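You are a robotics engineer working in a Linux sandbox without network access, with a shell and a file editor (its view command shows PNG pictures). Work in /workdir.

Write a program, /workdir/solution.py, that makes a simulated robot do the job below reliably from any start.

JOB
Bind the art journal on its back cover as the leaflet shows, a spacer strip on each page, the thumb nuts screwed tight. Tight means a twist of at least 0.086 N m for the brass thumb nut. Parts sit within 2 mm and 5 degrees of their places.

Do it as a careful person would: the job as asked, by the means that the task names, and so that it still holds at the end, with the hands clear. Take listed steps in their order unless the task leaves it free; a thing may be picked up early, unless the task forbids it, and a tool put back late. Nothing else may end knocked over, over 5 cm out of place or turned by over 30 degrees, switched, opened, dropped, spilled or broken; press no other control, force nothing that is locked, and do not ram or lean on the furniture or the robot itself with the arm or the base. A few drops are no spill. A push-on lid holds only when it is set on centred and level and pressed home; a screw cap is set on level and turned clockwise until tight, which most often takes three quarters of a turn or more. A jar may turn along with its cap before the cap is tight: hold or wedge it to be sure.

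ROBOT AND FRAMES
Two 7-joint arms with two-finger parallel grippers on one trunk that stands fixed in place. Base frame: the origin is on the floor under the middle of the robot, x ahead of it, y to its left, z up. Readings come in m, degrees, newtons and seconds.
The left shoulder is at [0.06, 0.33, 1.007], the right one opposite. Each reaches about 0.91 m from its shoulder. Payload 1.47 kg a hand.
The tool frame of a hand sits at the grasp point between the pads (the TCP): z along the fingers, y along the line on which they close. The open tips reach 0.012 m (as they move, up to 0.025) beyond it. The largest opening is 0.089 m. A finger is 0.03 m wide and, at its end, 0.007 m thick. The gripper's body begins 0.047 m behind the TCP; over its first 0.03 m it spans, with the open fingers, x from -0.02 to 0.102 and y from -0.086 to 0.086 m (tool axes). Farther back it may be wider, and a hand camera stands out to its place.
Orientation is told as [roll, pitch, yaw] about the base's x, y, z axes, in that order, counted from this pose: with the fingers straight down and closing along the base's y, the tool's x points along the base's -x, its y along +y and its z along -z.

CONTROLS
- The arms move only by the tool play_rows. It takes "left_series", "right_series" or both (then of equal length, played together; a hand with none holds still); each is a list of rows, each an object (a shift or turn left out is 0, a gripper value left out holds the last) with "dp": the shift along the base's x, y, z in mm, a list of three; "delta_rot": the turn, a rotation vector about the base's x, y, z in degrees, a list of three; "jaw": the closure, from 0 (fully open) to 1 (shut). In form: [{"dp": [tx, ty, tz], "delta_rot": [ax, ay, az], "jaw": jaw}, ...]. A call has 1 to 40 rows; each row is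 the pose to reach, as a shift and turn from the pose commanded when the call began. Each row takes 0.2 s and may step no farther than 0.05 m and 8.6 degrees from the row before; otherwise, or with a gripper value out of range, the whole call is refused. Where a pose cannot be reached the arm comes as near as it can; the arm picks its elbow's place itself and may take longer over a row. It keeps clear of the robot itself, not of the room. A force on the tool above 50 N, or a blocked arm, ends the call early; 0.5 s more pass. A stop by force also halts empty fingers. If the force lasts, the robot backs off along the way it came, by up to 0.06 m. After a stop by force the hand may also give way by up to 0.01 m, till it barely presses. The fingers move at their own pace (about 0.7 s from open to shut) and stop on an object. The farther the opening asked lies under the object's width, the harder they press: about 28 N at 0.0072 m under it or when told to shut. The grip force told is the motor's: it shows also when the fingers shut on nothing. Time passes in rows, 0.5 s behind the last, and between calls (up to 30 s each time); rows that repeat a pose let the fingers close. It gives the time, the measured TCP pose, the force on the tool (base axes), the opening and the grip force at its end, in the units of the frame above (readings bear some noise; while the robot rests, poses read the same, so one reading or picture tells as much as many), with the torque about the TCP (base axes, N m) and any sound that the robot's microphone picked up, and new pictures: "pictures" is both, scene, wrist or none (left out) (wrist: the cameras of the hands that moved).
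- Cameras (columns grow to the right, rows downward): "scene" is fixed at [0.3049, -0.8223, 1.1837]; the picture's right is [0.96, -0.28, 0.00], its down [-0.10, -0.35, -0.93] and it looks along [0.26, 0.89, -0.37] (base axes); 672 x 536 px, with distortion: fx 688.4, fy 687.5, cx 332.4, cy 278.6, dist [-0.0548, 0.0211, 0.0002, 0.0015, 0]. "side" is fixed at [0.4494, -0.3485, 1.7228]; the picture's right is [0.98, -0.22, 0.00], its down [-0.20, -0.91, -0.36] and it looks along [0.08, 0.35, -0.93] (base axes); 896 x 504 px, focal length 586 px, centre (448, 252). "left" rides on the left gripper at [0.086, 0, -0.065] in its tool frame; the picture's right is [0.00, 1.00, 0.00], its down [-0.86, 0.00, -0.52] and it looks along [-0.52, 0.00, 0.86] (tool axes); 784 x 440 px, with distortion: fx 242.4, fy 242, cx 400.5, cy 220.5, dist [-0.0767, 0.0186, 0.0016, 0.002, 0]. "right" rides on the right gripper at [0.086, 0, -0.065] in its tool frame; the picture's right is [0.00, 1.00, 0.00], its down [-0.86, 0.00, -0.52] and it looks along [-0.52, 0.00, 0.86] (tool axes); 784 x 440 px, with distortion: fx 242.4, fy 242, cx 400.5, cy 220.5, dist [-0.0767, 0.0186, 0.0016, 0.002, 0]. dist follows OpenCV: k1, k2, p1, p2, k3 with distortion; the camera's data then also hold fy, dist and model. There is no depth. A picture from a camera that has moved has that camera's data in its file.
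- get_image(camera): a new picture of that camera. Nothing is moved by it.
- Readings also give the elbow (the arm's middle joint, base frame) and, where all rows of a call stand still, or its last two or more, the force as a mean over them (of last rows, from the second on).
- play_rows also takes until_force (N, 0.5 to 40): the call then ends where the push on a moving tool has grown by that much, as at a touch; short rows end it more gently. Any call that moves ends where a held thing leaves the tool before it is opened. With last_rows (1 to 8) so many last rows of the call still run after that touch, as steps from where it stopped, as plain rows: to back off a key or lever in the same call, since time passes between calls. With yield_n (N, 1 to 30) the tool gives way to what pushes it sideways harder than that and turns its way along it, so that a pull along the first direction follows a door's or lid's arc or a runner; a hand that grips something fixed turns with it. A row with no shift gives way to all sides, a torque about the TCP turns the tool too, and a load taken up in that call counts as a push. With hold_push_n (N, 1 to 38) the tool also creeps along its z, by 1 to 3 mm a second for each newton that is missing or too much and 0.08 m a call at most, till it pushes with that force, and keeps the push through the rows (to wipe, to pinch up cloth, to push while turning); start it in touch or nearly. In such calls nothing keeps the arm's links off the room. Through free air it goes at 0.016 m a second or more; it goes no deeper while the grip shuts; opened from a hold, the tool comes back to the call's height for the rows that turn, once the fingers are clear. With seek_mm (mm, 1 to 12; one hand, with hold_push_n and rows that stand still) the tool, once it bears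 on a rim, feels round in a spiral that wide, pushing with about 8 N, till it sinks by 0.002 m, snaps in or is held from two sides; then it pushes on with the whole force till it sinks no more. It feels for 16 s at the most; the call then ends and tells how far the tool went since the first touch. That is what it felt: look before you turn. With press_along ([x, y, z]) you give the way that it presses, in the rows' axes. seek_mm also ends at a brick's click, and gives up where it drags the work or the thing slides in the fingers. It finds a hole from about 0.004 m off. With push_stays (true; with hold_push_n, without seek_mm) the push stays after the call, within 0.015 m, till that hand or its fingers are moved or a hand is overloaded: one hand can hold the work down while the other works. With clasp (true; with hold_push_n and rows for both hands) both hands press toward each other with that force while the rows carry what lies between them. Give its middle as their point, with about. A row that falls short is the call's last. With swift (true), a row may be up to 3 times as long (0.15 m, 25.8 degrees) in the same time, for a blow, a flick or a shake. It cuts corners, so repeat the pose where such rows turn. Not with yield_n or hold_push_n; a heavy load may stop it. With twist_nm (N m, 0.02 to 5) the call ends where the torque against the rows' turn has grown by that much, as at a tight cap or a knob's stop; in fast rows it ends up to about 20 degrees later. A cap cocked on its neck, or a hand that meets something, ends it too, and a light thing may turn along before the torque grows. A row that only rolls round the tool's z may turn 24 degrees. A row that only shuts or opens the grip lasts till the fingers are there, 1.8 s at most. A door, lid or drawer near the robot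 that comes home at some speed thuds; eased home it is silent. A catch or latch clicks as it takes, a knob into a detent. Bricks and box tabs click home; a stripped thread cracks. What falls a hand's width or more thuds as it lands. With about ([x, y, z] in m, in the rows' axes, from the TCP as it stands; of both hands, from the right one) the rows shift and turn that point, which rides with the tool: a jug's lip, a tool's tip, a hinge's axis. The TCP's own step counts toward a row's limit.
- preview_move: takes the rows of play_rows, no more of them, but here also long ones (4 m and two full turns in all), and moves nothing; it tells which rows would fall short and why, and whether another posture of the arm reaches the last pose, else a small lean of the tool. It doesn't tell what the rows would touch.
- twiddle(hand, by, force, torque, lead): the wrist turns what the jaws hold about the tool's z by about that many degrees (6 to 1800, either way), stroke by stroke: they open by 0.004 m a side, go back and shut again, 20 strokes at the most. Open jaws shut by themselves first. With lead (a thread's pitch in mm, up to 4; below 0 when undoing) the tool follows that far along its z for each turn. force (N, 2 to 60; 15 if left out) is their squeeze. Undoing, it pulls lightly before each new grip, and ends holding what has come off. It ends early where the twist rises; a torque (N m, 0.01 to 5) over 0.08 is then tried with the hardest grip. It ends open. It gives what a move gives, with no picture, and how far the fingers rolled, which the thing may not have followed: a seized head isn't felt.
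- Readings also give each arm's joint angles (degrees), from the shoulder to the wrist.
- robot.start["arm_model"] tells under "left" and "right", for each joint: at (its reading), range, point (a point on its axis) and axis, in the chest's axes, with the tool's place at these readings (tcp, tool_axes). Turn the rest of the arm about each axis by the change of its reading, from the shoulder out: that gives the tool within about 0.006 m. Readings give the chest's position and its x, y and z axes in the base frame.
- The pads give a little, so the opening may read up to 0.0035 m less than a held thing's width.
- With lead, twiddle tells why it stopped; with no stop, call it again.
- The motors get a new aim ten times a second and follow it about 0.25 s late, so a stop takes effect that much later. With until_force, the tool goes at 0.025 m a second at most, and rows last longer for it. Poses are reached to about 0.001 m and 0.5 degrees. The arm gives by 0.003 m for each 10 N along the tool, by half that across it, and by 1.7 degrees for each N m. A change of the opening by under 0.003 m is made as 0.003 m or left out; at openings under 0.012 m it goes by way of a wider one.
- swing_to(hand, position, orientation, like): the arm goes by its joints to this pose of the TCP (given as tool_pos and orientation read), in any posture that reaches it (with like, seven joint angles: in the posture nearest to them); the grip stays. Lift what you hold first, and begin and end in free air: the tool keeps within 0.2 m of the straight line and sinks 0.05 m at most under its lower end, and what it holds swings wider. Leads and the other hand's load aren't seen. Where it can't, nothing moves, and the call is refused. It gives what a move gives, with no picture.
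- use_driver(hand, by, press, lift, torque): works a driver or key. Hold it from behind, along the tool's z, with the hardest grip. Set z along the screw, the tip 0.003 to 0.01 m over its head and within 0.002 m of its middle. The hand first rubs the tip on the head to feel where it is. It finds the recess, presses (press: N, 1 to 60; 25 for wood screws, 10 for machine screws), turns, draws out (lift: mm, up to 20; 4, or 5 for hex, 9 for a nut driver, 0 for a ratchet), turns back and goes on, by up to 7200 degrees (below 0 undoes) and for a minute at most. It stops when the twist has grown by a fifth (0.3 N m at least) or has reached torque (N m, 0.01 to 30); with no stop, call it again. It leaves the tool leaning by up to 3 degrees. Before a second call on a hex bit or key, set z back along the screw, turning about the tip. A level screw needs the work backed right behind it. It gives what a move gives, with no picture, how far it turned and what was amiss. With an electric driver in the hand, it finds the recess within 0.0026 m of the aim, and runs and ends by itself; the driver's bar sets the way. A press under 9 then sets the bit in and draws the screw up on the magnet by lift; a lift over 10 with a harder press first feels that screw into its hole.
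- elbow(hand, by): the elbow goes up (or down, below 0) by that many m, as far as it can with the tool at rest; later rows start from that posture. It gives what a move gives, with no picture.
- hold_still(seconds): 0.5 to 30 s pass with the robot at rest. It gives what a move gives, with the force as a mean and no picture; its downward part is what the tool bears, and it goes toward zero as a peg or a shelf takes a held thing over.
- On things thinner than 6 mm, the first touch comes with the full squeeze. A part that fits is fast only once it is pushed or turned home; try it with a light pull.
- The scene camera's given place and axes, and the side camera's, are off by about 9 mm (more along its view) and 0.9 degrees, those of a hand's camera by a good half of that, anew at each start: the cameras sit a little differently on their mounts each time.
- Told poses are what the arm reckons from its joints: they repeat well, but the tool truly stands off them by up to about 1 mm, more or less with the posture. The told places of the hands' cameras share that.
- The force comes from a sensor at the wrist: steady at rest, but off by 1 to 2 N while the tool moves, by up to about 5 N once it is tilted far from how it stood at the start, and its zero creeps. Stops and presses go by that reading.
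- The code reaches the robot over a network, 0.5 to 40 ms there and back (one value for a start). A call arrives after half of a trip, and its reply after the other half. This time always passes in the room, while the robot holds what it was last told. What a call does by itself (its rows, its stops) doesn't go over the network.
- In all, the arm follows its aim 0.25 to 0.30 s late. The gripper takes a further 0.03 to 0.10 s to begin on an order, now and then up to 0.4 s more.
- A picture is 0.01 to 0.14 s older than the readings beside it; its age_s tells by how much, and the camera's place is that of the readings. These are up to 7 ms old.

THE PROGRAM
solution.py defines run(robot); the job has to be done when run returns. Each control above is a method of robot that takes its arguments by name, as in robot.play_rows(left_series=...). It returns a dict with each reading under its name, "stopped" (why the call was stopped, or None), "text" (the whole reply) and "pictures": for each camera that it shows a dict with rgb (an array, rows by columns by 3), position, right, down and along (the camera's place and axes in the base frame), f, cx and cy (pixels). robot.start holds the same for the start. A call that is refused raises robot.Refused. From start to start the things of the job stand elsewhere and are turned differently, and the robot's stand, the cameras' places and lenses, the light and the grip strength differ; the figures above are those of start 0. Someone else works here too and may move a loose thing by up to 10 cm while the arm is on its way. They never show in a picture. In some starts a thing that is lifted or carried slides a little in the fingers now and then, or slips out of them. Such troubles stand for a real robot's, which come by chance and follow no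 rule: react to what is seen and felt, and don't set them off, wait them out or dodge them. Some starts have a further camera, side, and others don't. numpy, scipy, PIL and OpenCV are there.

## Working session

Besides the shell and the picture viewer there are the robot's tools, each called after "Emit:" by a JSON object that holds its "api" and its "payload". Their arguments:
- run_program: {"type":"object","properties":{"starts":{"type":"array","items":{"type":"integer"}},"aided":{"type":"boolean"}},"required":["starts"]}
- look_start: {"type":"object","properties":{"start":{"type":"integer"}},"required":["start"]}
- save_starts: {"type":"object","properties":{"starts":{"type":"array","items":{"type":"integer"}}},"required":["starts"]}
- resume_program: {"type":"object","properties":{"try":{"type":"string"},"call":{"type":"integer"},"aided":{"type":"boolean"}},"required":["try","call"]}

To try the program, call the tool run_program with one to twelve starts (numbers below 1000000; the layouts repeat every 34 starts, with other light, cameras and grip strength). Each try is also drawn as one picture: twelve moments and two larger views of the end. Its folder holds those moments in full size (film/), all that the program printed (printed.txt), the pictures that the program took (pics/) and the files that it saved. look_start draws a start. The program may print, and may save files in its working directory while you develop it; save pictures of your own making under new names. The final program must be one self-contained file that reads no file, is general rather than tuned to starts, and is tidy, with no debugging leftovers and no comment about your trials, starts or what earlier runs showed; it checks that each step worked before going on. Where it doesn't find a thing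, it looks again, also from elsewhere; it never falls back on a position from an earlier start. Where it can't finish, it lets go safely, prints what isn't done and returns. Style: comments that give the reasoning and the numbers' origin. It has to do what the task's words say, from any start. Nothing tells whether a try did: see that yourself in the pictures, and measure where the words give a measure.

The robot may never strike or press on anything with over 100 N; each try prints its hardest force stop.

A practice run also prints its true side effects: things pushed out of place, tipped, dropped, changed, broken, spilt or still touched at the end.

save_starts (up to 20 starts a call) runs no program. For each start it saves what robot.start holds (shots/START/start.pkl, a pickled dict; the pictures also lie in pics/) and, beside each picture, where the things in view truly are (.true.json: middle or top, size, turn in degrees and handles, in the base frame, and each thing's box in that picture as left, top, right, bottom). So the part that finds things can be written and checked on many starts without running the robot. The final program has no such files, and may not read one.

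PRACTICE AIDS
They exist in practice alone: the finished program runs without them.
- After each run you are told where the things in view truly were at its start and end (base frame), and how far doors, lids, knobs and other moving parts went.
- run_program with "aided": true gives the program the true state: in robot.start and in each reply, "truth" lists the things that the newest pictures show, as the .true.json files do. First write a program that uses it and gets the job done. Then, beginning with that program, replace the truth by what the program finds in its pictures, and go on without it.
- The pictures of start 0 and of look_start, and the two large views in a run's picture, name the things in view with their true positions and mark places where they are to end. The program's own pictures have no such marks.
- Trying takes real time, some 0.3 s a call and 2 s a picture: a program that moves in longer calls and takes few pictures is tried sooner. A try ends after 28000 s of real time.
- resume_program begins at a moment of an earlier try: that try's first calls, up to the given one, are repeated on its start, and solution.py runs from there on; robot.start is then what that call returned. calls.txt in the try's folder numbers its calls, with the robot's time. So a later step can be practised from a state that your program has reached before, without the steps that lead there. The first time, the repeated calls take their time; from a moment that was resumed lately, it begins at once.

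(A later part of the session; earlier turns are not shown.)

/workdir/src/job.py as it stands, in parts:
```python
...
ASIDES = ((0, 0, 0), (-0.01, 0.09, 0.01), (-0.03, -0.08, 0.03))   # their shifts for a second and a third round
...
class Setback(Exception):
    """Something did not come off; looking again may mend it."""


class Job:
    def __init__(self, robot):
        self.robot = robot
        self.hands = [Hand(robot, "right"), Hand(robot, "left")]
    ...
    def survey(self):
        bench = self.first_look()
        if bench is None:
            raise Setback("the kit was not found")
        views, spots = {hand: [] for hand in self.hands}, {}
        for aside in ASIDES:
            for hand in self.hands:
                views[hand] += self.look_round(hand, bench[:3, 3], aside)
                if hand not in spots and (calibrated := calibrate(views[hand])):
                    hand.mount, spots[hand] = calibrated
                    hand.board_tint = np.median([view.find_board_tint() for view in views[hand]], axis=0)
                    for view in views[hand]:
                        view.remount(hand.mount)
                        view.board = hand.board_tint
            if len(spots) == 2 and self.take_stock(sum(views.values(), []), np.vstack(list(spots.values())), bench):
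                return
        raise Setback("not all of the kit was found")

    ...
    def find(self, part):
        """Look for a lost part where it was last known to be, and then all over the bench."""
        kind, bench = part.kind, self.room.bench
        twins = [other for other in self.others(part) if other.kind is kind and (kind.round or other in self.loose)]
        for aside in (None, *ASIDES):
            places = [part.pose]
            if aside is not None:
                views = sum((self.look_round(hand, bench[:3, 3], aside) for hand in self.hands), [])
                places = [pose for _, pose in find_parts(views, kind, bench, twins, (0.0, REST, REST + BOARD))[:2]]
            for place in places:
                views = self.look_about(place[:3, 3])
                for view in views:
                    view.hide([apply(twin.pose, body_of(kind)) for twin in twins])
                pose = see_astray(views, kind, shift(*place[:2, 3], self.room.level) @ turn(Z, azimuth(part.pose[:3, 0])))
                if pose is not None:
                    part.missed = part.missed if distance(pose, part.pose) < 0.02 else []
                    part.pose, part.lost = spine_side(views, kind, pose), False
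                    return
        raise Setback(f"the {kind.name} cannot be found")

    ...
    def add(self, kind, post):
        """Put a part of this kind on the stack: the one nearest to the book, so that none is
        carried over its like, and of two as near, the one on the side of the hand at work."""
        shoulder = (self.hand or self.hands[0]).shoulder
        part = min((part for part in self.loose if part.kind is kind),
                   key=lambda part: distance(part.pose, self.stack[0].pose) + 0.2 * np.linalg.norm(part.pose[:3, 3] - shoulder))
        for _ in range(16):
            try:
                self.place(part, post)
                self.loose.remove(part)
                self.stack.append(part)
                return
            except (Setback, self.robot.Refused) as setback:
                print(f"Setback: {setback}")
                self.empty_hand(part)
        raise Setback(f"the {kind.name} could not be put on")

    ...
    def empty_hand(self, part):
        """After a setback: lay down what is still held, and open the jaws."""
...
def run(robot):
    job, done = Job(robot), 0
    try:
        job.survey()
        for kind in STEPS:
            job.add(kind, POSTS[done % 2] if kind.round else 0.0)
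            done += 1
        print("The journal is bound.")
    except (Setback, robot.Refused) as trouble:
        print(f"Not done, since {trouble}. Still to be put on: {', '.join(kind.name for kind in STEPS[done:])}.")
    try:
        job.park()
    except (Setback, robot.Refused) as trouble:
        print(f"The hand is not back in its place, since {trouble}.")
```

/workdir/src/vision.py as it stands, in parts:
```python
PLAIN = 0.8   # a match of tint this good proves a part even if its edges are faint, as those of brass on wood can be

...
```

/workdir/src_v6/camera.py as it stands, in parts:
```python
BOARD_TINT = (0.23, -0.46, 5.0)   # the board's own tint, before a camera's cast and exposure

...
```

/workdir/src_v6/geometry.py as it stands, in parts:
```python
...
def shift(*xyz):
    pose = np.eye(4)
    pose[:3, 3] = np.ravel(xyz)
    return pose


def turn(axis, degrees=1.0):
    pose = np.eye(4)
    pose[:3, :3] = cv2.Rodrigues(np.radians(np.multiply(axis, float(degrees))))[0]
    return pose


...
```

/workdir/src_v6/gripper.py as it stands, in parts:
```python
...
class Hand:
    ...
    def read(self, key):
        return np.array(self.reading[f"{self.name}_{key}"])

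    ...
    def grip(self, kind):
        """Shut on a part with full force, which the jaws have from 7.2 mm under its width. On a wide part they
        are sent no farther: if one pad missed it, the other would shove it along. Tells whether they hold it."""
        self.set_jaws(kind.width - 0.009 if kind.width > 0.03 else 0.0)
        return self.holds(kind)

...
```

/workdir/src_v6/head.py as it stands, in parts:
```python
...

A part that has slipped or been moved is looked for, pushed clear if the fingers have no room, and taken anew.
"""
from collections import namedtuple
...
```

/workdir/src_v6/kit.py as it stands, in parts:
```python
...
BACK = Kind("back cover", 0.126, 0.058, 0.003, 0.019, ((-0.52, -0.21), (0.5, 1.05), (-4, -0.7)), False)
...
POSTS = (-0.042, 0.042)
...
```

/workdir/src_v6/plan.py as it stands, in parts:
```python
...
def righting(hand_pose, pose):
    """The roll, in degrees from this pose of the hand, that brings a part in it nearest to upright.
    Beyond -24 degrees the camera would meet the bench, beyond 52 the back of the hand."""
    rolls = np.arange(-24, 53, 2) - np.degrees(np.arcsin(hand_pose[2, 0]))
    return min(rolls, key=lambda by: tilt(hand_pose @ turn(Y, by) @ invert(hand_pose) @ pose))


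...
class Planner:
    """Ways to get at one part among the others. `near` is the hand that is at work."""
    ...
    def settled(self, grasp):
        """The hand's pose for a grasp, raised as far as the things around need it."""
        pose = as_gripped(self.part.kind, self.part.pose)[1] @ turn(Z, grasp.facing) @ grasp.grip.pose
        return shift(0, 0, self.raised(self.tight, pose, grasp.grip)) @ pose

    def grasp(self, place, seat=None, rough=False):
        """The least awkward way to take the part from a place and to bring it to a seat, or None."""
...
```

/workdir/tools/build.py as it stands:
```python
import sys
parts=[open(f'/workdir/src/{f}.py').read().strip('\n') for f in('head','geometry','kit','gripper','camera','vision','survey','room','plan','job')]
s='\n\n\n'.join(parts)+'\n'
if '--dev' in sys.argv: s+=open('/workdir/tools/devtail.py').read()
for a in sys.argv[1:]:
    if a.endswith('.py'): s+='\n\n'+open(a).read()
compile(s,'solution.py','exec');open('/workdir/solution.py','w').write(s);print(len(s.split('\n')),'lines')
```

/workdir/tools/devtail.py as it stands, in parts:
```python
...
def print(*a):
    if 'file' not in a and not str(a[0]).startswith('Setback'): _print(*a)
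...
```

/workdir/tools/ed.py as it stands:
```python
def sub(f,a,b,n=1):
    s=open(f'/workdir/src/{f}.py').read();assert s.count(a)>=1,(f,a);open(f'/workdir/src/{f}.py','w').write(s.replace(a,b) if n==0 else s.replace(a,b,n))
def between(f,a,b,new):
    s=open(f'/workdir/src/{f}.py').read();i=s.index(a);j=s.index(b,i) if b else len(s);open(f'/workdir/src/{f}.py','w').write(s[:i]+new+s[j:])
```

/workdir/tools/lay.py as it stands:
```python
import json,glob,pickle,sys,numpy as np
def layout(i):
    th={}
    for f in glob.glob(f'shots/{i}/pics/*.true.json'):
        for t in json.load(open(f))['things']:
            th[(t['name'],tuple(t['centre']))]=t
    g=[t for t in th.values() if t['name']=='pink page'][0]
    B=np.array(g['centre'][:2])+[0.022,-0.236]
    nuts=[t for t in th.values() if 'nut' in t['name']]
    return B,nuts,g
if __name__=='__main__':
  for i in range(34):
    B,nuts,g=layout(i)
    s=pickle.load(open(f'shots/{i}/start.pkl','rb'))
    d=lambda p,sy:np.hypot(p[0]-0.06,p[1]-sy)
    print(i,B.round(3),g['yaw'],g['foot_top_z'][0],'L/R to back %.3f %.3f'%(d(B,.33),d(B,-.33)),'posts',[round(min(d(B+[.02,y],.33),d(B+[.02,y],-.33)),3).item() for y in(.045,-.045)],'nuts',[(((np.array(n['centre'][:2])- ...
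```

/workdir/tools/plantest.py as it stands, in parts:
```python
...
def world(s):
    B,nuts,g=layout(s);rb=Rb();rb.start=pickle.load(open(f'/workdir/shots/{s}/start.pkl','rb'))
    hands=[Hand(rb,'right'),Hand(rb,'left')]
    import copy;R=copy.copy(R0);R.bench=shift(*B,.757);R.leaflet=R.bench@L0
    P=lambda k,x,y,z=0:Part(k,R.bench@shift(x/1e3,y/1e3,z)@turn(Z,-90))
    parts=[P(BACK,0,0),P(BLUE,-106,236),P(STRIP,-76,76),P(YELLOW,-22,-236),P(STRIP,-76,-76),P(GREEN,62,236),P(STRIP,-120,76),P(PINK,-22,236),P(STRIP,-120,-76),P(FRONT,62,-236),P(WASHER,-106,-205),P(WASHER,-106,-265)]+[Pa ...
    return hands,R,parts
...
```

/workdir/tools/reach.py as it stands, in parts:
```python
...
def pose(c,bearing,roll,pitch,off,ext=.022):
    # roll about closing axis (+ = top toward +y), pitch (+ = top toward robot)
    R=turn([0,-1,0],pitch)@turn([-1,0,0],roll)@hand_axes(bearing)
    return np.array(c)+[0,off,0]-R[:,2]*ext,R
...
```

```bash
cd /workdir; for d in 016_start11 016_start22 018_start39 020_start112 021_start8; do echo "--- $d"; grep -E '^(!!|DONE|END|TIME|    ASTRAY)' runs/$d/log.txt | cut -c1-130 | awk '/cannot be found/{f=1} f' | head -14; done; python3 tools/lay.py | cut -c1-200
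```

```text
--- 016_start11
!! SETBACK the thumb nut cannot be found
    ASTRAY thumb nut None
    ASTRAY thumb nut None
    ASTRAY thumb nut None
!! SETBACK the thumb nut cannot be found
    ASTRAY back cover None
!! SETBACK the left arm was stopped: dropped
    ASTRAY thumb nut (693.7 -49.3 748.2) yaw -0.0 tip (-0.0 0.0) TRUE (695 -51) z (749 761) yaw 4.0 tilt 0
!! SETBACK the left arm was stopped: dropped
    ASTRAY thumb nut None
TIME UP
END cpu 355 wall 3041
--- 016_start22
!! SETBACK the pink page cannot be found
    ASTRAY pink page None
    ASTRAY pink page None
    ASTRAY pink page None
    ASTRAY pink page None
!! SETBACK the pink page cannot be found
    ASTRAY pink page None
    ASTRAY pink page None
    ASTRAY pink page None
    ASTRAY pink page None
!! SETBACK the pink page cannot be found
    ASTRAY pink page None
    ASTRAY pink page None
    ASTRAY pink page None
--- 018_start39
!! SETBACK the blue page cannot be found
    ASTRAY blue page None
    ASTRAY blue page None
!! SETBACK the blue page cannot be found
    ASTRAY blue page None
    ASTRAY blue page None
!! SETBACK the blue page cannot be found
    ASTRAY blue page None
TIME UP
END cpu 98 wall 1195
--- 020_start112
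!! SETBACK the thumb nut cannot be found
    ASTRAY thumb nut None
    ASTRAY thumb nut (595.0 212.9 750.0) yaw 0.0 tip (-0.0 -0.0)
!! SETBACK the thumb nut is not where it was
    ASTRAY thumb nut None
    ASTRAY thumb nut None
    ASTRAY thumb nut None
    ASTRAY thumb nut None
!! SETBACK the thumb nut cannot be found
    ASTRAY thumb nut None
    ASTRAY thumb nut None
    ASTRAY thumb nut None
    ASTRAY thumb nut None
!! SETBACK the thumb nut cannot be found
--- 021_start8
!! SETBACK the thumb nut cannot be found
    ASTRAY thumb nut None
    ASTRAY thumb nut None
    ASTRAY thumb nut None
    ASTRAY thumb nut None
!! SETBACK the thumb nut cannot be found
    ASTRAY thumb nut None
    ASTRAY thumb nut None
    ASTRAY thumb nut None
!! SETBACK the thumb nut cannot be found
    ASTRAY thumb nut None
    ASTRAY thumb nut None
    ASTRAY thumb nut None
    ASTRAY thumb nut None
0 [ 0.648 -0.025] -90.0 0.757 L/R to back 0.687 0.662 posts [0.682, 0.661] nuts [([69, 13], 0.749, 0.73), ([-76, -301], 0.749, 0.51)] 242 (440, 784) -152 -138
1 [0.648 0.025] -90.0 0.757 L/R to back 0.662 0.687 posts [0.661, 0.682] nuts [([54, 51], 0.749, 0.69), ([60, -53], 0.749, 0.71)] 242 (440, 784) -154 -139
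2 [0.648 0.025] -90.0 0.757 L/R to back 0.662 0.687 posts [0.661, 0.682] nuts [([38, 114], 0.749, 0.65), ([151, -277], 0.74, 0.74)] 242 (440, 784) -156 -139
3 [0.648 0.025] -90.0 0.757 L/R to back 0.662 0.687 posts [0.661, 0.682] nuts [([59, 30], 0.749, 0.7), ([50, -114], 0.749, 0.68)] 242 (440, 784) -145 -141
4 [0.648 0.025] -90.0 0.757 L/R to back 0.662 0.687 posts [0.661, 0.682] nuts [([54, -30], 0.749, 0.72), ([50, 95], 0.749, 0.67)] 242 (440, 784) -152 -140
5 [ 0.698 -0.125] -90.0 0.757 L/R to back 0.784 0.670 posts [0.704, 0.677] nuts [([-151, -29], 0.74, 0.52), ([71, -22], 0.749, 0.73)] 242 (440, 784) -152 158
6 [ 0.648 -0.075] -90.0 0.757 L/R to back 0.714 0.641 posts [0.678, 0.643] nuts [([58, -68], 0.749, 0.67), ([50, -115], 0.749, 0.65)] 242 (440, 784) -151 -139
7 [ 0.648 -0.125] -90.0 0.757 L/R to back 0.743 0.623 posts [0.657, 0.629] nuts [([35, 131], 0.749, 0.7), ([-6, -88], 0.749, 0.59)] 242 (440, 784) -149 -139
8 [0.698 0.025] -90.0 0.757 L/R to back 0.707 0.730 posts [0.708, 0.727] nuts [([-153, -116], 0.74, 0.54), ([-108, -306], 0.749, 0.53)] 242 (440, 784) -156 -141
9 [ 0.698 -0.075] -90.0 0.757 L/R to back 0.756 0.687 posts [0.723, 0.691] nuts [([67, -72], 0.749, 0.73), ([-24, 110], 0.749, 0.68)] 242 (440, 784) -154 -140
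10 [ 0.698 -0.025] -90.0 0.757 L/R to back 0.730 0.707 posts [0.727, 0.708] nuts [([10, 91], 0.749, 0.7), ([-8, 123], 0.749, 0.67)] 242 (440, 784) -140 -138
11 [0.748 0.025] -90.0 0.757 L/R to back 0.753 0.774 posts [0.754, 0.773] nuts [([-121, -172], 0.749, 0.6), ([-44, 121], 0.749, 0.67)] 242 (440, 784) -156 -150
12 [ 0.698 -0.025] -90.0 0.757 L/R to back 0.730 0.707 posts [0.727, 0.708] nuts [([-34, 102], 0.749, 0.65), ([34, 107], 0.749, 0.72)] 242 (440, 784) -154 -150
13 [ 0.648 -0.025] -90.0 0.757 L/R to back 0.687 0.662 posts [0.682, 0.661] nuts [([-43, 88], 0.749, 0.61), ([28, -104], 0.749, 0.65)] 242 (440, 784) -154 -140
14 [0.648 0.075] -90.0 0.757 L/R to back 0.641 0.714 posts [0.643, 0.678] nuts [([56, 40], 0.749, 0.68), ([26, 106], 0.749, 0.63)] 242 (440, 784) -144 -146
15 [0.648 0.025] -90.0 0.757 L/R to back 0.662 0.687 posts [0.661, 0.682] nuts [([72, 22], 0.749, 0.72), ([60, -136], 0.749, 0.68)] 242 (440, 784) -149 -140
16 [0.698 0.025] -90.0 0.757 L/R to back 0.707 0.730 posts [0.708, 0.727] nuts [([36, -94], 0.749, 0.72), ([-113, -335], 0.74, 0.53)] 242 (440, 784) -155 -140
17 [ 0.698 -0.075] -90.0 0.757 L/R to back 0.756 0.687 posts [0.723, 0.691] nuts [([-26, -88], 0.749, 0.63), ([140, -275], 0.74, 0.78)] 242 (440, 784) -142 -135
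18 [ 0.698 -0.075] -90.0 0.757 L/R to back 0.756 0.687 posts [0.723, 0.691] nuts [([-28, 88], 0.749, 0.69), ([-123, -333], 0.74, 0.52)] 242 (440, 784) -150 -139
19 [ 0.698 -0.075] -90.0 0.757 L/R to back 0.756 0.687 posts [0.723, 0.691] nuts [([58, 70], 0.749, 0.77), ([66, 17], 0.749, 0.75)] 242 (440, 784) -152 -140
20 [0.698 0.025] -90.0 0.757 L/R to back 0.707 0.730 posts [0.708, 0.727] nuts [([62, -23], 0.749, 0.77), ([32, 102], 0.749, 0.7)] 242 (440, 784) -149 -141
21 [ 0.648 -0.025] -90.0 0.757 L/R to back 0.687 0.662 posts [0.682, 0.661] nuts [([20, 94], 0.749, 0.66), ([73, 41], 0.749, 0.73)] 242 (440, 784) -155 -139
22 [0.648 0.075] -90.0 0.757 L/R to back 0.641 0.714 posts [0.643, 0.678] nuts [([-37, 109], 0.749, 0.57), ([75, -85], 0.749, 0.74)] 242 (440, 784) -154 -153
23 [ 0.748 -0.125] -90.0 0.757 L/R to back 0.825 0.718 posts [0.751, 0.726] nuts [([-4, -124], 0.749, 0.69), ([-42, 142], 0.749, 0.72)] 242 (440, 784) -139 -139
24 [0.698 0.075] -90.0 0.757 L/R to back 0.687 0.756 posts [0.691, 0.723] nuts [([6, 149], 0.749, 0.65), ([-123, -158], 0.749, 0.57)] 242 (440, 784) -157 -142
25 [0.698 0.025] -90.0 0.757 L/R to back 0.707 0.730 posts [0.708, 0.727] nuts [([53, -2], 0.749, 0.76), ([-98, -307], 0.749, 0.54)] 242 (440, 784) -139 -142
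26 [ 0.648 -0.075] -90.0 0.757 L/R to back 0.714 0.641 posts [0.678, 0.643] nuts [([63, -106], 0.749, 0.67), ([-125, -340], 0.74, 0.47)] 242 (440, 784) -147 -139
27 [0.648 0.075] -90.0 0.757 L/R to back 0.641 0.714 posts [0.643, 0.678] nuts [([59, -143], 0.749, 0.7), ([54, -34], 0.749, 0.7)] 242 (440, 784) -152 -149
28 [0.648 0.025] -90.0 0.757 L/R to back 0.662 0.687 posts [0.661, 0.682] nuts [([72, 11], 0.749, 0.72), ([148, -286], 0.74, 0.74)] 242 (440, 784) -152 -139
29 [ 0.698 -0.025] -90.0 0.757 L/R to back 0.730 0.707 posts [0.727, 0.708] nuts [([131, 284], 0.74, 0.77), ([64, 6], 0.749, 0.77)] 242 (440, 784) -152 -139
30 [ 0.648 -0.075] -90.0 0.757 L/R to back 0.714 0.641 posts [0.678, 0.643] nuts [([-41, -96], 0.749, 0.57), ([-34, 106], 0.749, 0.63)] 242 (440, 784) -152 -139
31 [ 0.648 -0.125] -90.0 0.757 L/R to back 0.743 0.623 posts [0.657, 0.629] nuts [([180, 268], 0.74, 0.79), ([32, -125], 0.749, 0.63)] 242 (440, 784) -142 -138
32 [0.648 0.025] -90.0 0.757 L/R to back 0.662 0.687 posts [0.661, 0.682] nuts [([69, 75], 0.749, 0.7), ([45, -130], 0.749, 0.67)] 242 (440, 784) -136 -151
33 [ 0.698 -0.025] -90.0 0.757 L/R to back 0.730 0.707 posts [0.727, 0.708] nuts [([22, -151], 0.749, 0.68), ([-152, -158], 0.74, 0.51)] 242 (440, 784) -145 -140
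```

```bash
cd /workdir; grep -l Traceback runs/*/log.txt 2>/dev/null | tail; python3 - <<'E'
exec(open('/workdir/tools/ed.py').read())
bar='# '+'-'*93+'\n'
sub('camera','BOARD_TINT = (0.23', bar+'# The cameras. A told camera place is up to 10 mm off, and a hole has 0.5 mm of play on its post.\n'+bar+'BOARD_TINT = (0.23')
sub('vision','PLAIN = 0.8 ', bar+'# Seeing a part: its tint tells roughly where it is, and its edges tell to a few tenths of a mm.\n'+bar+'PLAIN = 0.8 ')
sub('head','A part that has slipped or been moved is looked for, pushed clear if the fingers have no room, and taken anew.',
 'A part that has slipped or been moved is looked for, pushed clear if the fingers have no room, and taken anew.\nA nut that lies upside down or on its side is first rolled over onto its face.')
sub('job','''    """Something did not come off; looking again may mend it."""
''','''    """Something did not come off; looking again may mend it."""


class Defeat(Exception):
    """The job cannot be finished."""
''')
sub('job','raise Setback("the kit was not found")','raise Defeat("the kit was not found")')
sub('job','raise Setback("not all of the kit was found")','raise Defeat("not all of the kit was found")')
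sub('job','''        """Look for a lost part where it was last known to be, and then all over the bench."""''','''        """Look for a lost part where it was last known to be, then three times all over the bench, then there again."""''')
sub('job','for aside in (None, *ASIDES):','for aside in (None, *ASIDES, None):')
sub('job','raise Setback(f"the {kind.name} cannot be found")','raise Defeat(f"the {kind.name} cannot be found")')
sub('job','raise Setback(f"the {kind.name} could not be put on")','raise Defeat(f"the {kind.name} could not be put on")')
sub('job','''            except (Setback, self.robot.Refused) as setback:
                print(f"Setback: {setback}")
                self.empty_hand(part)''','''            except (Setback, self.robot.Refused, ValueError) as setback:   # the last: a picture held too little for a fit
                print(f"Setback: {setback}")
                self.empty_hand(part)''')
sub('job','''    except (Setback, robot.Refused) as trouble:
        print(f"Not done''','''    except (Defeat, Setback, robot.Refused, ValueError) as trouble:
        print(f"Not done''')
E
python3 tools/build.py --dev; timeout 550 python3 tools/mock.py 2>&1 | tail -8
cat > /tmp/ud.py <<'E'
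import sys;sys.argv=['x'];__name__='m'
exec(open('/workdir/tools/plantest.py').read())
for s in (16,18):
    B,nuts,g=layout(s);print([(n['centre'],n['tilt'],n['foot_top_z']) for n in nuts])
    hands,R,parts=world(s)
    z=.003
    for i,p in enumerate(parts[1:-2]):
        x=0 if not p.kind.round else POSTS[i%2]
        p.pose=parts[0].pose@shift(x,BACK.spine-p.kind.spine,z)
        if not p.kind.round: z+=p.kind.thick
    for p,n in zip(parts[-2:],nuts):
        if n['tilt']>90:
            p.pose=shift(*n['centre'][:2],n['foot_top_z'][0]+.012)@turn(X,180)
            t0=time.time();PL=Planner(hands,hands[0],R,parts,p);g=PL.grasp(p.pose,rough=True)
            print(s,g and (g.hand.name,g.grip.roll,g.facing,g.cost,righting(PL.settled(g),p.pose)),time.time()-t0)
E
python3 /tmp/ud.py
```

```text
runs/014_start19/log.txt
runs/015_start11/log.txt
runs/015_start5/log.txt
runs/015_start6/log.txt
1817 lines
  #643 t944 r n8 twist=0.18 (666.3 17.6 817.6) F(0.0 0.0 0.0) Tz0.00 w18.0  ['']
  #644 t945 r n2  (666.3 17.6 817.6) F(0.0 0.0 0.0) Tz0.00 w28.0  ['']
DONE thumb nut 13
The journal is bound.
  #645 t946 r n2  (666.3 17.6 838.2) F(0.0 0.0 0.0) Tz0.00 w28.0  ['']
  #646 t949 r n14  (510.0 -489.9 1007.2) F(0.0 0.0 0.0) Tz0.00 w89.0  ['']
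  #647 t950 r n1  (510.0 -489.9 1007.2) F(0.0 0.0 0.0) Tz0.00 w89.0  ['']
END cpu 33 wall 32
[([0.734, -0.069, 0.755], 0, [0.749, 0.761]), ([0.585, -0.31, 0.746], 180, [0.74, 0.752])]
16 ('right', -20, 90, np.float64(48.800076293945295), np.float64(72.0)) 3.2390384674072266
[([0.67, 0.013, 0.755], 0, [0.749, 0.761]), ([0.575, -0.408, 0.746], 180, [0.74, 0.752])]
18 ('right', -20, 90, np.float64(48.945923174733295), np.float64(72.0)) 2.6255037784576416
```

```bash
cd /workdir; rm -rf src_v7; cp -r src src_v7; free -m
```

```text
               total        used        free      shared  buff/cache   available
Mem:            3984         371        3122          13         730        3613
Swap:              0           0           0
```

Emit:
{"api": "run_program", "payload": {"starts": [220,222,215,227,206,235,223,229,224]}}

```text
start 220: the program ran to its end; ended at 1117 s after 636 calls; force stops 0; side effects: none; picture: runs/023_start220/film.png
truly, at the start (base frame, m): blue page middle [0.592, 0.261, 0.76], turned -90.0 degrees; spacer strip middle [0.578, 0.101, 0.758], turned -90.0 degrees; yellow page middle [0.676, -0.211, 0.76], turned -90.0 degrees; spacer strip middle [0.578, -0.051, 0.758], turned -90.0 degrees; green page middle [0.76, 0.261, 0.76], turned -90.0 degrees; spacer strip middle [0.622, 0.101, 0.758], turned -90.0 degrees; pink page middle [0.676, 0.261, 0.76], turned -90.0 degrees; spacer strip middle [0.622, -0.051, 0.758], turned -90.0 degrees; front cover middle [0.76, -0.211, 0.758], turned -90.0 degrees; cream washer middle [0.592, -0.18, 0.758], turned -90.0 degrees; cream washer middle [0.592, -0.24, 0.758], turned -90.0 degrees; brass thumb nut middle [0.734, -0.069, 0.755], turned 151.0 degrees; brass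 thumb nut middle [0.585, -0.31, 0.746], turned 88.0 degrees; letter y block middle [0.641, -0.353, 0.762], turned -90.0 degrees; binding board middle [0.676, 0.025, 0.75], turned -90.0 degrees; back cover middle [0.698, 0.025, 0.776], turned -90.0 degrees
truly, at the end (base frame, m): blue page middle [0.698, 0.025, 0.763], turned -90.0 degrees; spacer strip middle [0.717, 0.025, 0.775], turned -90.0 degrees; yellow page middle [0.698, 0.025, 0.768], turned -90.0 degrees; spacer strip middle [0.717, 0.025, 0.78], turned -90.0 degrees; green page middle [0.698, 0.025, 0.773], turned -90.0 degrees; spacer strip middle [0.717, 0.025, 0.764], turned -90.0 degrees; pink page middle [0.698, 0.025, 0.779], turned -90.0 degrees; spacer strip middle [0.717, 0.025, 0.769], turned -90.0 degrees; front cover middle [0.698, 0.024, 0.783], turned -90.0 degrees; cream washer middle [0.717, -0.017, 0.786], turned -149.0 degrees; cream washer middle [0.716, 0.067, 0.786], turned -149.0 degrees; brass thumb nut middle [0.717, -0.017, 0.794], turned 117.0 degrees; brass thumb nut middle [0.717, 0.067, 0.793], turned 21.0 degrees; letter u block middle [0.641, -0.449, 0.762], turned -90.0 degrees; letter k block middle [0.641, -0.401, 0.762], turned -90.0 degrees; letter y block middle [0.641, -0.353, 0.762], turned -90.0 degrees
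The journal is bound.

start 222: the program ran to its end; ended at 1065 s after 585 calls; force stops 0; side effects: none; picture: runs/023_start222/film.png
truly, at the start (base frame, m): blue page middle [0.592, 0.161, 0.76], turned -90.0 degrees; spacer strip middle [0.578, 0.001, 0.758], turned -90.0 degrees; yellow page middle [0.676, -0.311, 0.76], turned -90.0 degrees; spacer strip middle [0.578, -0.151, 0.758], turned -90.0 degrees; green page middle [0.76, 0.161, 0.76], turned -90.0 degrees; spacer strip middle [0.622, 0.001, 0.758], turned -90.0 degrees; pink page middle [0.676, 0.161, 0.76], turned -90.0 degrees; spacer strip middle [0.622, -0.151, 0.758], turned -90.0 degrees; front cover middle [0.76, -0.311, 0.758], turned -90.0 degrees; cream washer middle [0.592, -0.28, 0.758], turned -90.0 degrees; cream washer middle [0.592, -0.34, 0.758], turned -90.0 degrees; brass thumb nut middle [0.67, 0.013, 0.755], turned 178.0 degrees; brass thumb nut middle [0.575, -0.408, 0.746], turned 165.0 degrees; letter y block middle [0.641, -0.453, 0.762], turned -90.0 degrees; letter e block middle [0.696, -0.453, 0.762], turned -90.0 degrees; letter k block middle [0.641, -0.501, 0.762], turned -90.0 degrees
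truly, at the end (base frame, m): blue page middle [0.698, -0.075, 0.763], turned -90.0 degrees; spacer strip middle [0.717, -0.076, 0.775], turned -90.0 degrees; yellow page middle [0.698, -0.075, 0.768], turned -90.0 degrees; spacer strip middle [0.717, -0.075, 0.78], turned -90.0 degrees; green page middle [0.698, -0.075, 0.773], turned -90.0 degrees; spacer strip middle [0.717, -0.075, 0.769], turned -90.0 degrees; pink page middle [0.698, -0.076, 0.779], turned -90.0 degrees; spacer strip middle [0.717, -0.075, 0.764], turned -90.0 degrees; front cover middle [0.698, -0.075, 0.783], turned -90.0 degrees; cream washer middle [0.717, -0.117, 0.786], turned -90.0 degrees; cream washer middle [0.716, -0.033, 0.786], turned -134.0 degrees; brass thumb nut middle [0.717, -0.117, 0.794], turned -177.0 degrees; brass thumb nut middle [0.717, -0.033, 0.793], turned 142.0 degrees; letter k block middle [0.641, -0.501, 0.762], turned -90.0 degrees; letter y block middle [0.641, -0.453, 0.762], turned -90.0 degrees; letter u block middle [0.641, -0.549, 0.762], turned -90.0 degrees
The journal is bound.

start 215: the program ran to its end; ended at 918 s after 524 calls; force stops 0; side effects: none; picture: runs/023_start215/film.png
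truly, at the start (base frame, m): blue page middle [0.642, 0.261, 0.76], turned -90.0 degrees; spacer strip middle [0.628, 0.101, 0.758], turned -90.0 degrees; yellow page middle [0.726, -0.211, 0.76], turned -90.0 degrees; spacer strip middle [0.628, -0.051, 0.758], turned -90.0 degrees; green page middle [0.81, 0.261, 0.76], turned -90.0 degrees; spacer strip middle [0.672, 0.101, 0.758], turned -90.0 degrees; pink page middle [0.726, 0.261, 0.76], turned -90.0 degrees; spacer strip middle [0.672, -0.051, 0.758], turned -90.0 degrees; front cover middle [0.81, -0.211, 0.758], turned -90.0 degrees; cream washer middle [0.642, -0.18, 0.758], turned -90.0 degrees; cream washer middle [0.642, -0.24, 0.758], turned -90.0 degrees; brass thumb nut middle [0.627, -0.147, 0.755], turned -18.0 degrees; brass thumb nut middle [0.704, 0.146, 0.755], turned -48.0 degrees; binding board middle [0.726, 0.025, 0.75], turned -90.0 degrees; back cover middle [0.748, 0.025, 0.776], turned -90.0 degrees; letter y block middle [0.691, -0.353, 0.762], turned -90.0 degrees
truly, at the end (base frame, m): blue page middle [0.747, 0.025, 0.763], turned -90.0 degrees; spacer strip middle [0.767, 0.026, 0.776], turned -90.0 degrees; yellow page middle [0.747, 0.025, 0.768], turned -90.0 degrees; spacer strip middle [0.628, -0.051, 0.758], turned -90.0 degrees; green page middle [0.748, 0.025, 0.777], turned -90.0 degrees; spacer strip middle [0.766, 0.026, 0.764], turned -90.0 degrees; pink page middle [0.728, 0.016, 0.773], turned -76.0 degrees; spacer strip middle [0.767, 0.025, 0.769], turned -90.0 degrees; front cover middle [0.81, -0.211, 0.758], turned -90.0 degrees; cream washer middle [0.642, -0.18, 0.758], turned -90.0 degrees; cream washer middle [0.642, -0.24, 0.758], turned -90.0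 degrees; brass thumb nut middle [0.627, -0.147, 0.755], turned -18.0 degrees; brass thumb nut middle [0.704, 0.146, 0.755], turned -48.0 degrees; letter u block middle [0.691, -0.449, 0.762], turned -90.0 degrees; letter k block middle [0.691, -0.401, 0.762], turned -90.0 degrees; letter y block middle [0.691, -0.353, 0.762], turned -90.0 degrees
Not done, since the pink page could not be put on. Still to be put on: pink page, spacer strip, front cover, washer, washer, thumb nut, thumb nut.

start 227: the program ran to its end; ended at 1093 s after 597 calls; force stops 0; side effects: none; picture: runs/023_start227/film.png
truly, at the start (base frame, m): blue page middle [0.642, 0.111, 0.76], turned -90.0 degrees; spacer strip middle [0.628, -0.049, 0.758], turned -90.0 degrees; yellow page middle [0.726, -0.361, 0.76], turned -90.0 degrees; spacer strip middle [0.628, -0.201, 0.758], turned -90.0 degrees; green page middle [0.81, 0.111, 0.76], turned -90.0 degrees; spacer strip middle [0.672, -0.049, 0.758], turned -90.0 degrees; pink page middle [0.726, 0.111, 0.76], turned -90.0 degrees; spacer strip middle [0.672, -0.201, 0.758], turned -90.0 degrees; front cover middle [0.81, -0.361, 0.758], turned -90.0 degrees; cream washer middle [0.642, -0.33, 0.758], turned -90.0 degrees; cream washer middle [0.642, -0.39, 0.758], turned -90.0 degrees; brass thumb nut middle [0.744, -0.249, 0.755], turned 169.0 degrees; brass thumb nut middle [0.706, 0.017, 0.755], turned -150.0 degrees; letter y block middle [0.691, -0.503, 0.762], turned -90.0 degrees; binding board middle [0.726, -0.125, 0.75], turned -90.0 degrees; back cover middle [0.748, -0.125, 0.776], turned -90.0 degrees
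truly, at the end (base frame, m): blue page middle [0.745, -0.125, 0.763], turned -90.0 degrees; spacer strip middle [0.765, -0.125, 0.78], turned -91.0 degrees; yellow page middle [0.745, -0.125, 0.768], turned -91.0 degrees; spacer strip middle [0.765, -0.125, 0.775], turned -91.0 degrees; green page middle [0.745, -0.125, 0.773], turned -91.0 degrees; spacer strip middle [0.764, -0.126, 0.769], turned -91.0 degrees; pink page middle [0.746, -0.125, 0.779], turned -91.0 degrees; spacer strip middle [0.764, -0.126, 0.764], turned -90.0 degrees; front cover middle [0.746, -0.126, 0.783], turned -91.0 degrees; cream washer middle [0.764, -0.167, 0.786], turned -151.0 degrees; cream washer middle [0.765, -0.083, 0.786], turned -151.0 degrees; brass thumb nut middle [0.764, -0.167, 0.793], turned 103.0 degrees; brass thumb nut middle [0.765, -0.083, 0.793], turned -176.0 degrees; letter y block middle [0.691, -0.503, 0.762], turned -90.0 degrees; letter k block middle [0.691, -0.551, 0.762], turned -90.0 degrees; letter u block middle [0.691, -0.599, 0.762], turned -90.0 degrees
The journal is bound.

start 206: the program ran to its end; ended at 953 s after 530 calls; force stops 0; side effects: none; picture: runs/023_start206/film.png
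truly, at the start (base frame, m): blue page middle [0.542, 0.261, 0.76], turned -90.0 degrees; spacer strip middle [0.528, 0.101, 0.758], turned -90.0 degrees; yellow page middle [0.626, -0.211, 0.76], turned -90.0 degrees; spacer strip middle [0.528, -0.051, 0.758], turned -90.0 degrees; green page middle [0.71, 0.261, 0.76], turned -90.0 degrees; spacer strip middle [0.572, 0.101, 0.758], turned -90.0 degrees; pink page middle [0.626, 0.261, 0.76], turned -90.0 degrees; spacer strip middle [0.572, -0.051, 0.758], turned -90.0 degrees; front cover middle [0.71, -0.211, 0.758], turned -90.0 degrees; cream washer middle [0.542, -0.18, 0.758], turned -90.0 degrees; cream washer middle [0.542, -0.24, 0.758], turned -90.0 degrees; brass thumb nut middle [0.686, 0.139, 0.755], turned -41.0 degrees; brass thumb nut middle [0.799, -0.252, 0.746], turned -128.0 degrees; back cover middle [0.648, 0.025, 0.776], turned -90.0 degrees; binding board middle [0.626, 0.025, 0.75], turned -90.0 degrees; journal leaflet middle [0.819, 0.025, 0.883], turned -90.0 degrees
truly, at the end (base frame, m): blue page middle [0.647, 0.025, 0.763], turned -89.0 degrees; spacer strip middle [0.667, 0.026, 0.775], turned -89.0 degrees; yellow page middle [0.647, 0.025, 0.768], turned -89.0 degrees; spacer strip middle [0.666, 0.026, 0.78], turned -90.0 degrees; green page middle [0.648, 0.025, 0.773], turned -89.0 degrees; spacer strip middle [0.666, 0.025, 0.764], turned -89.0 degrees; pink page middle [0.648, 0.025, 0.779], turned -89.0 degrees; spacer strip middle [0.666, 0.025, 0.769], turned -89.0 degrees; front cover middle [0.647, 0.025, 0.783], turned -90.0 degrees; cream washer middle [0.667, -0.016, 0.786], turned -90.0 degrees; cream washer middle [0.666, 0.067, 0.786], turned -132.0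 degrees; brass thumb nut middle [0.667, -0.017, 0.794], turned -25.0 degrees; brass thumb nut middle [0.667, 0.067, 0.794], turned -71.0 degrees; letter u block middle [0.591, -0.449, 0.762], turned -90.0 degrees; letter k block middle [0.591, -0.401, 0.762], turned -90.0 degrees; letter s block middle [0.646, -0.449, 0.762], turned -90.0 degrees
The journal is bound.

start 235: the program ran to its end; ended at 946 s after 514 calls; force stops 0; side effects: none; picture: runs/023_start235/film.png
truly, at the start (base frame, m): blue page middle [0.542, 0.111, 0.76], turned -90.0 degrees; spacer strip middle [0.528, -0.049, 0.758], turned -90.0 degrees; yellow page middle [0.626, -0.361, 0.76], turned -90.0 degrees; spacer strip middle [0.528, -0.201, 0.758], turned -90.0 degrees; green page middle [0.71, 0.111, 0.76], turned -90.0 degrees; spacer strip middle [0.572, -0.049, 0.758], turned -90.0 degrees; pink page middle [0.626, 0.111, 0.76], turned -90.0 degrees; spacer strip middle [0.572, -0.201, 0.758], turned -90.0 degrees; front cover middle [0.71, -0.361, 0.758], turned -90.0 degrees; cream washer middle [0.542, -0.33, 0.758], turned -90.0 degrees; cream washer middle [0.542, -0.39, 0.758], turned -90.0 degrees; brass thumb nut middle [0.828, 0.143, 0.746], turned -113.0 degrees; brass thumb nut middle [0.68, -0.25, 0.755], turned 66.0 degrees; letter y block middle [0.591, -0.503, 0.762], turned -90.0 degrees; letter k block middle [0.591, -0.551, 0.762], turned -90.0 degrees; binding board middle [0.626, -0.125, 0.75], turned -90.0 degrees
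truly, at the end (base frame, m): blue page middle [0.649, -0.126, 0.763], turned -90.0 degrees; spacer strip middle [0.668, -0.126, 0.775], turned -90.0 degrees; yellow page middle [0.649, -0.126, 0.768], turned -90.0 degrees; spacer strip middle [0.668, -0.126, 0.78], turned -91.0 degrees; green page middle [0.649, -0.126, 0.773], turned -90.0 degrees; spacer strip middle [0.668, -0.126, 0.769], turned -90.0 degrees; pink page middle [0.649, -0.126, 0.779], turned -90.0 degrees; spacer strip middle [0.668, -0.126, 0.764], turned -90.0 degrees; front cover middle [0.649, -0.126, 0.783], turned -91.0 degrees; cream washer middle [0.667, -0.168, 0.786], turned -91.0 degrees; cream washer middle [0.668, -0.084, 0.786], turned -89.0 degrees; brass thumb nut middle [0.668, -0.084, 0.794], turned -125.0 degrees; brass thumb nut middle [0.667, -0.168, 0.794], turned 80.0 degrees; letter y block middle [0.591, -0.503, 0.762], turned -90.0 degrees; letter k block middle [0.591, -0.551, 0.762], turned -90.0 degrees; letter u block middle [0.591, -0.599, 0.762], turned -90.0 degrees
The journal is bound.

start 223: the program ran to its end; ended at 1040 s after 580 calls; force stops 0; side effects: none; picture: runs/023_start223/film.png
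truly, at the start (base frame, m): blue page middle [0.592, 0.161, 0.76], turned -90.0 degrees; spacer strip middle [0.578, 0.001, 0.758], turned -90.0 degrees; yellow page middle [0.676, -0.311, 0.76], turned -90.0 degrees; spacer strip middle [0.578, -0.151, 0.758], turned -90.0 degrees; green page middle [0.76, 0.161, 0.76], turned -90.0 degrees; spacer strip middle [0.622, 0.001, 0.758], turned -90.0 degrees; pink page middle [0.676, 0.161, 0.76], turned -90.0 degrees; spacer strip middle [0.622, -0.151, 0.758], turned -90.0 degrees; front cover middle [0.76, -0.311, 0.758], turned -90.0 degrees; cream washer middle [0.592, -0.28, 0.758], turned -90.0 degrees; cream washer middle [0.592, -0.34, 0.758], turned -90.0 degrees; brass thumb nut middle [0.756, -0.005, 0.755], turned 96.0 degrees; brass thumb nut middle [0.764, -0.058, 0.755], turned 30.0 degrees; binding board middle [0.676, -0.075, 0.75], turned -90.0 degrees; letter y block middle [0.641, -0.453, 0.762], turned -90.0 degrees; back cover middle [0.698, -0.075, 0.776], turned -90.0 degrees
truly, at the end (base frame, m): blue page middle [0.697, -0.075, 0.763], turned -90.0 degrees; spacer strip middle [0.716, -0.075, 0.775], turned -90.0 degrees; yellow page middle [0.697, -0.076, 0.768], turned -90.0 degrees; spacer strip middle [0.716, -0.075, 0.78], turned -90.0 degrees; green page middle [0.697, -0.075, 0.773], turned -90.0 degrees; spacer strip middle [0.716, -0.075, 0.769], turned -90.0 degrees; pink page middle [0.697, -0.075, 0.779], turned -90.0 degrees; spacer strip middle [0.716, -0.076, 0.764], turned -90.0 degrees; front cover middle [0.697, -0.076, 0.783], turned -90.0 degrees; cream washer middle [0.717, -0.117, 0.786], turned -89.0 degrees; cream washer middle [0.716, -0.033, 0.786],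 turned -120.0 degrees; brass thumb nut middle [0.717, -0.033, 0.794], turned 107.0 degrees; brass thumb nut middle [0.717, -0.117, 0.794], turned 76.0 degrees; letter k block middle [0.641, -0.501, 0.762], turned -90.0 degrees; letter y block middle [0.641, -0.453, 0.762], turned -90.0 degrees; letter u block middle [0.641, -0.549, 0.762], turned -90.0 degrees
The journal is bound.

start 229: the program ran to its end; ended at 963 s after 551 calls; force stops 0; side effects: none; picture: runs/023_start229/film.png
truly, at the start (base frame, m): blue page middle [0.592, 0.261, 0.76], turned -90.0 degrees; spacer strip middle [0.578, 0.101, 0.758], turned -90.0 degrees; yellow page middle [0.676, -0.211, 0.76], turned -90.0 degrees; spacer strip middle [0.578, -0.051, 0.758], turned -90.0 degrees; green page middle [0.76, 0.261, 0.76], turned -90.0 degrees; spacer strip middle [0.622, 0.101, 0.758], turned -90.0 degrees; pink page middle [0.676, 0.261, 0.76], turned -90.0 degrees; spacer strip middle [0.622, -0.051, 0.758], turned -90.0 degrees; front cover middle [0.76, -0.211, 0.758], turned -90.0 degrees; cream washer middle [0.592, -0.18, 0.758], turned -90.0 degrees; cream washer middle [0.592, -0.24, 0.758], turned -90.0 degrees; brass thumb nut middle [0.751, 0.023, 0.755], turned 153.0 degrees; brass thumb nut middle [0.6, -0.282, 0.755], turned -144.0 degrees; binding board middle [0.676, 0.025, 0.75], turned -90.0 degrees; back cover middle [0.698, 0.025, 0.776], turned -90.0 degrees
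truly, at the end (base frame, m): blue page middle [0.698, 0.025, 0.763], turned -90.0 degrees; spacer strip middle [0.717, 0.024, 0.775], turned -90.0 degrees; yellow page middle [0.698, 0.025, 0.768], turned -90.0 degrees; spacer strip middle [0.717, 0.024, 0.78], turned -90.0 degrees; green page middle [0.698, 0.024, 0.773], turned -90.0 degrees; spacer strip middle [0.717, 0.024, 0.764], turned -90.0 degrees; pink page middle [0.698, 0.024, 0.779], turned -90.0 degrees; spacer strip middle [0.717, 0.025, 0.769], turned -90.0 degrees; front cover middle [0.698, 0.024, 0.783], turned -90.0 degrees; cream washer middle [0.717, -0.018, 0.786], turned -151.0 degrees; cream washer middle [0.717, 0.066, 0.786], turned -153.0 degrees; brass thumb nut middle [0.717, -0.017, 0.794], turned -136.0 degrees; brass thumb nut middle [0.717, 0.067, 0.793], turned 117.0 degrees; letter u block middle [0.641, -0.449, 0.762], turned -90.0 degrees; letter k block middle [0.641, -0.401, 0.762], turned -90.0 degrees; letter y block middle [0.641, -0.353, 0.762], turned -90.0 degrees
The journal is bound.

start 224: the program ran to its end; ended at 938 s after 514 calls; force stops 0; side effects: none; picture: runs/023_start224/film.png
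truly, at the start (base frame, m): blue page middle [0.592, 0.261, 0.76], turned -90.0 degrees; spacer strip middle [0.578, 0.101, 0.758], turned -90.0 degrees; yellow page middle [0.676, -0.211, 0.76], turned -90.0 degrees; spacer strip middle [0.578, -0.051, 0.758], turned -90.0 degrees; green page middle [0.76, 0.261, 0.76], turned -90.0 degrees; spacer strip middle [0.622, 0.101, 0.758], turned -90.0 degrees; pink page middle [0.676, 0.261, 0.76], turned -90.0 degrees; spacer strip middle [0.622, -0.051, 0.758], turned -90.0 degrees; front cover middle [0.76, -0.211, 0.758], turned -90.0 degrees; cream washer middle [0.592, -0.18, 0.758], turned -90.0 degrees; cream washer middle [0.592, -0.24, 0.758], turned -90.0 degrees; brass thumb nut middle [0.76, 0.002, 0.755], turned 34.0 degrees; brass thumb nut middle [0.73, 0.127, 0.755], turned 34.0 degrees; letter y block middle [0.641, -0.353, 0.762], turned -90.0 degrees; binding board middle [0.676, 0.025, 0.75], turned -90.0 degrees; back cover middle [0.698, 0.025, 0.776], turned -90.0 degrees
truly, at the end (base frame, m): blue page middle [0.698, 0.025, 0.763], turned -90.0 degrees; spacer strip middle [0.717, 0.024, 0.775], turned -90.0 degrees; yellow page middle [0.698, 0.025, 0.768], turned -90.0 degrees; spacer strip middle [0.717, 0.025, 0.78], turned -90.0 degrees; green page middle [0.698, 0.025, 0.773], turned -90.0 degrees; spacer strip middle [0.717, 0.025, 0.764], turned -90.0 degrees; pink page middle [0.698, 0.024, 0.779], turned -90.0 degrees; spacer strip middle [0.717, 0.025, 0.769], turned -90.0 degrees; front cover middle [0.698, 0.025, 0.783], turned -90.0 degrees; cream washer middle [0.717, -0.017, 0.786], turned -150.0 degrees; cream washer middle [0.717, 0.067, 0.786], turned -148.0 degrees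; brass thumb nut middle [0.717, -0.017, 0.793], turned -16.0 degrees; brass thumb nut middle [0.717, 0.067, 0.793], turned -7.0 degrees; letter u block middle [0.641, -0.449, 0.762], turned -90.0 degrees; letter k block middle [0.641, -0.401, 0.762], turned -90.0 degrees; letter y block middle [0.641, -0.353, 0.762], turned -90.0 degrees
The journal is bound.
```

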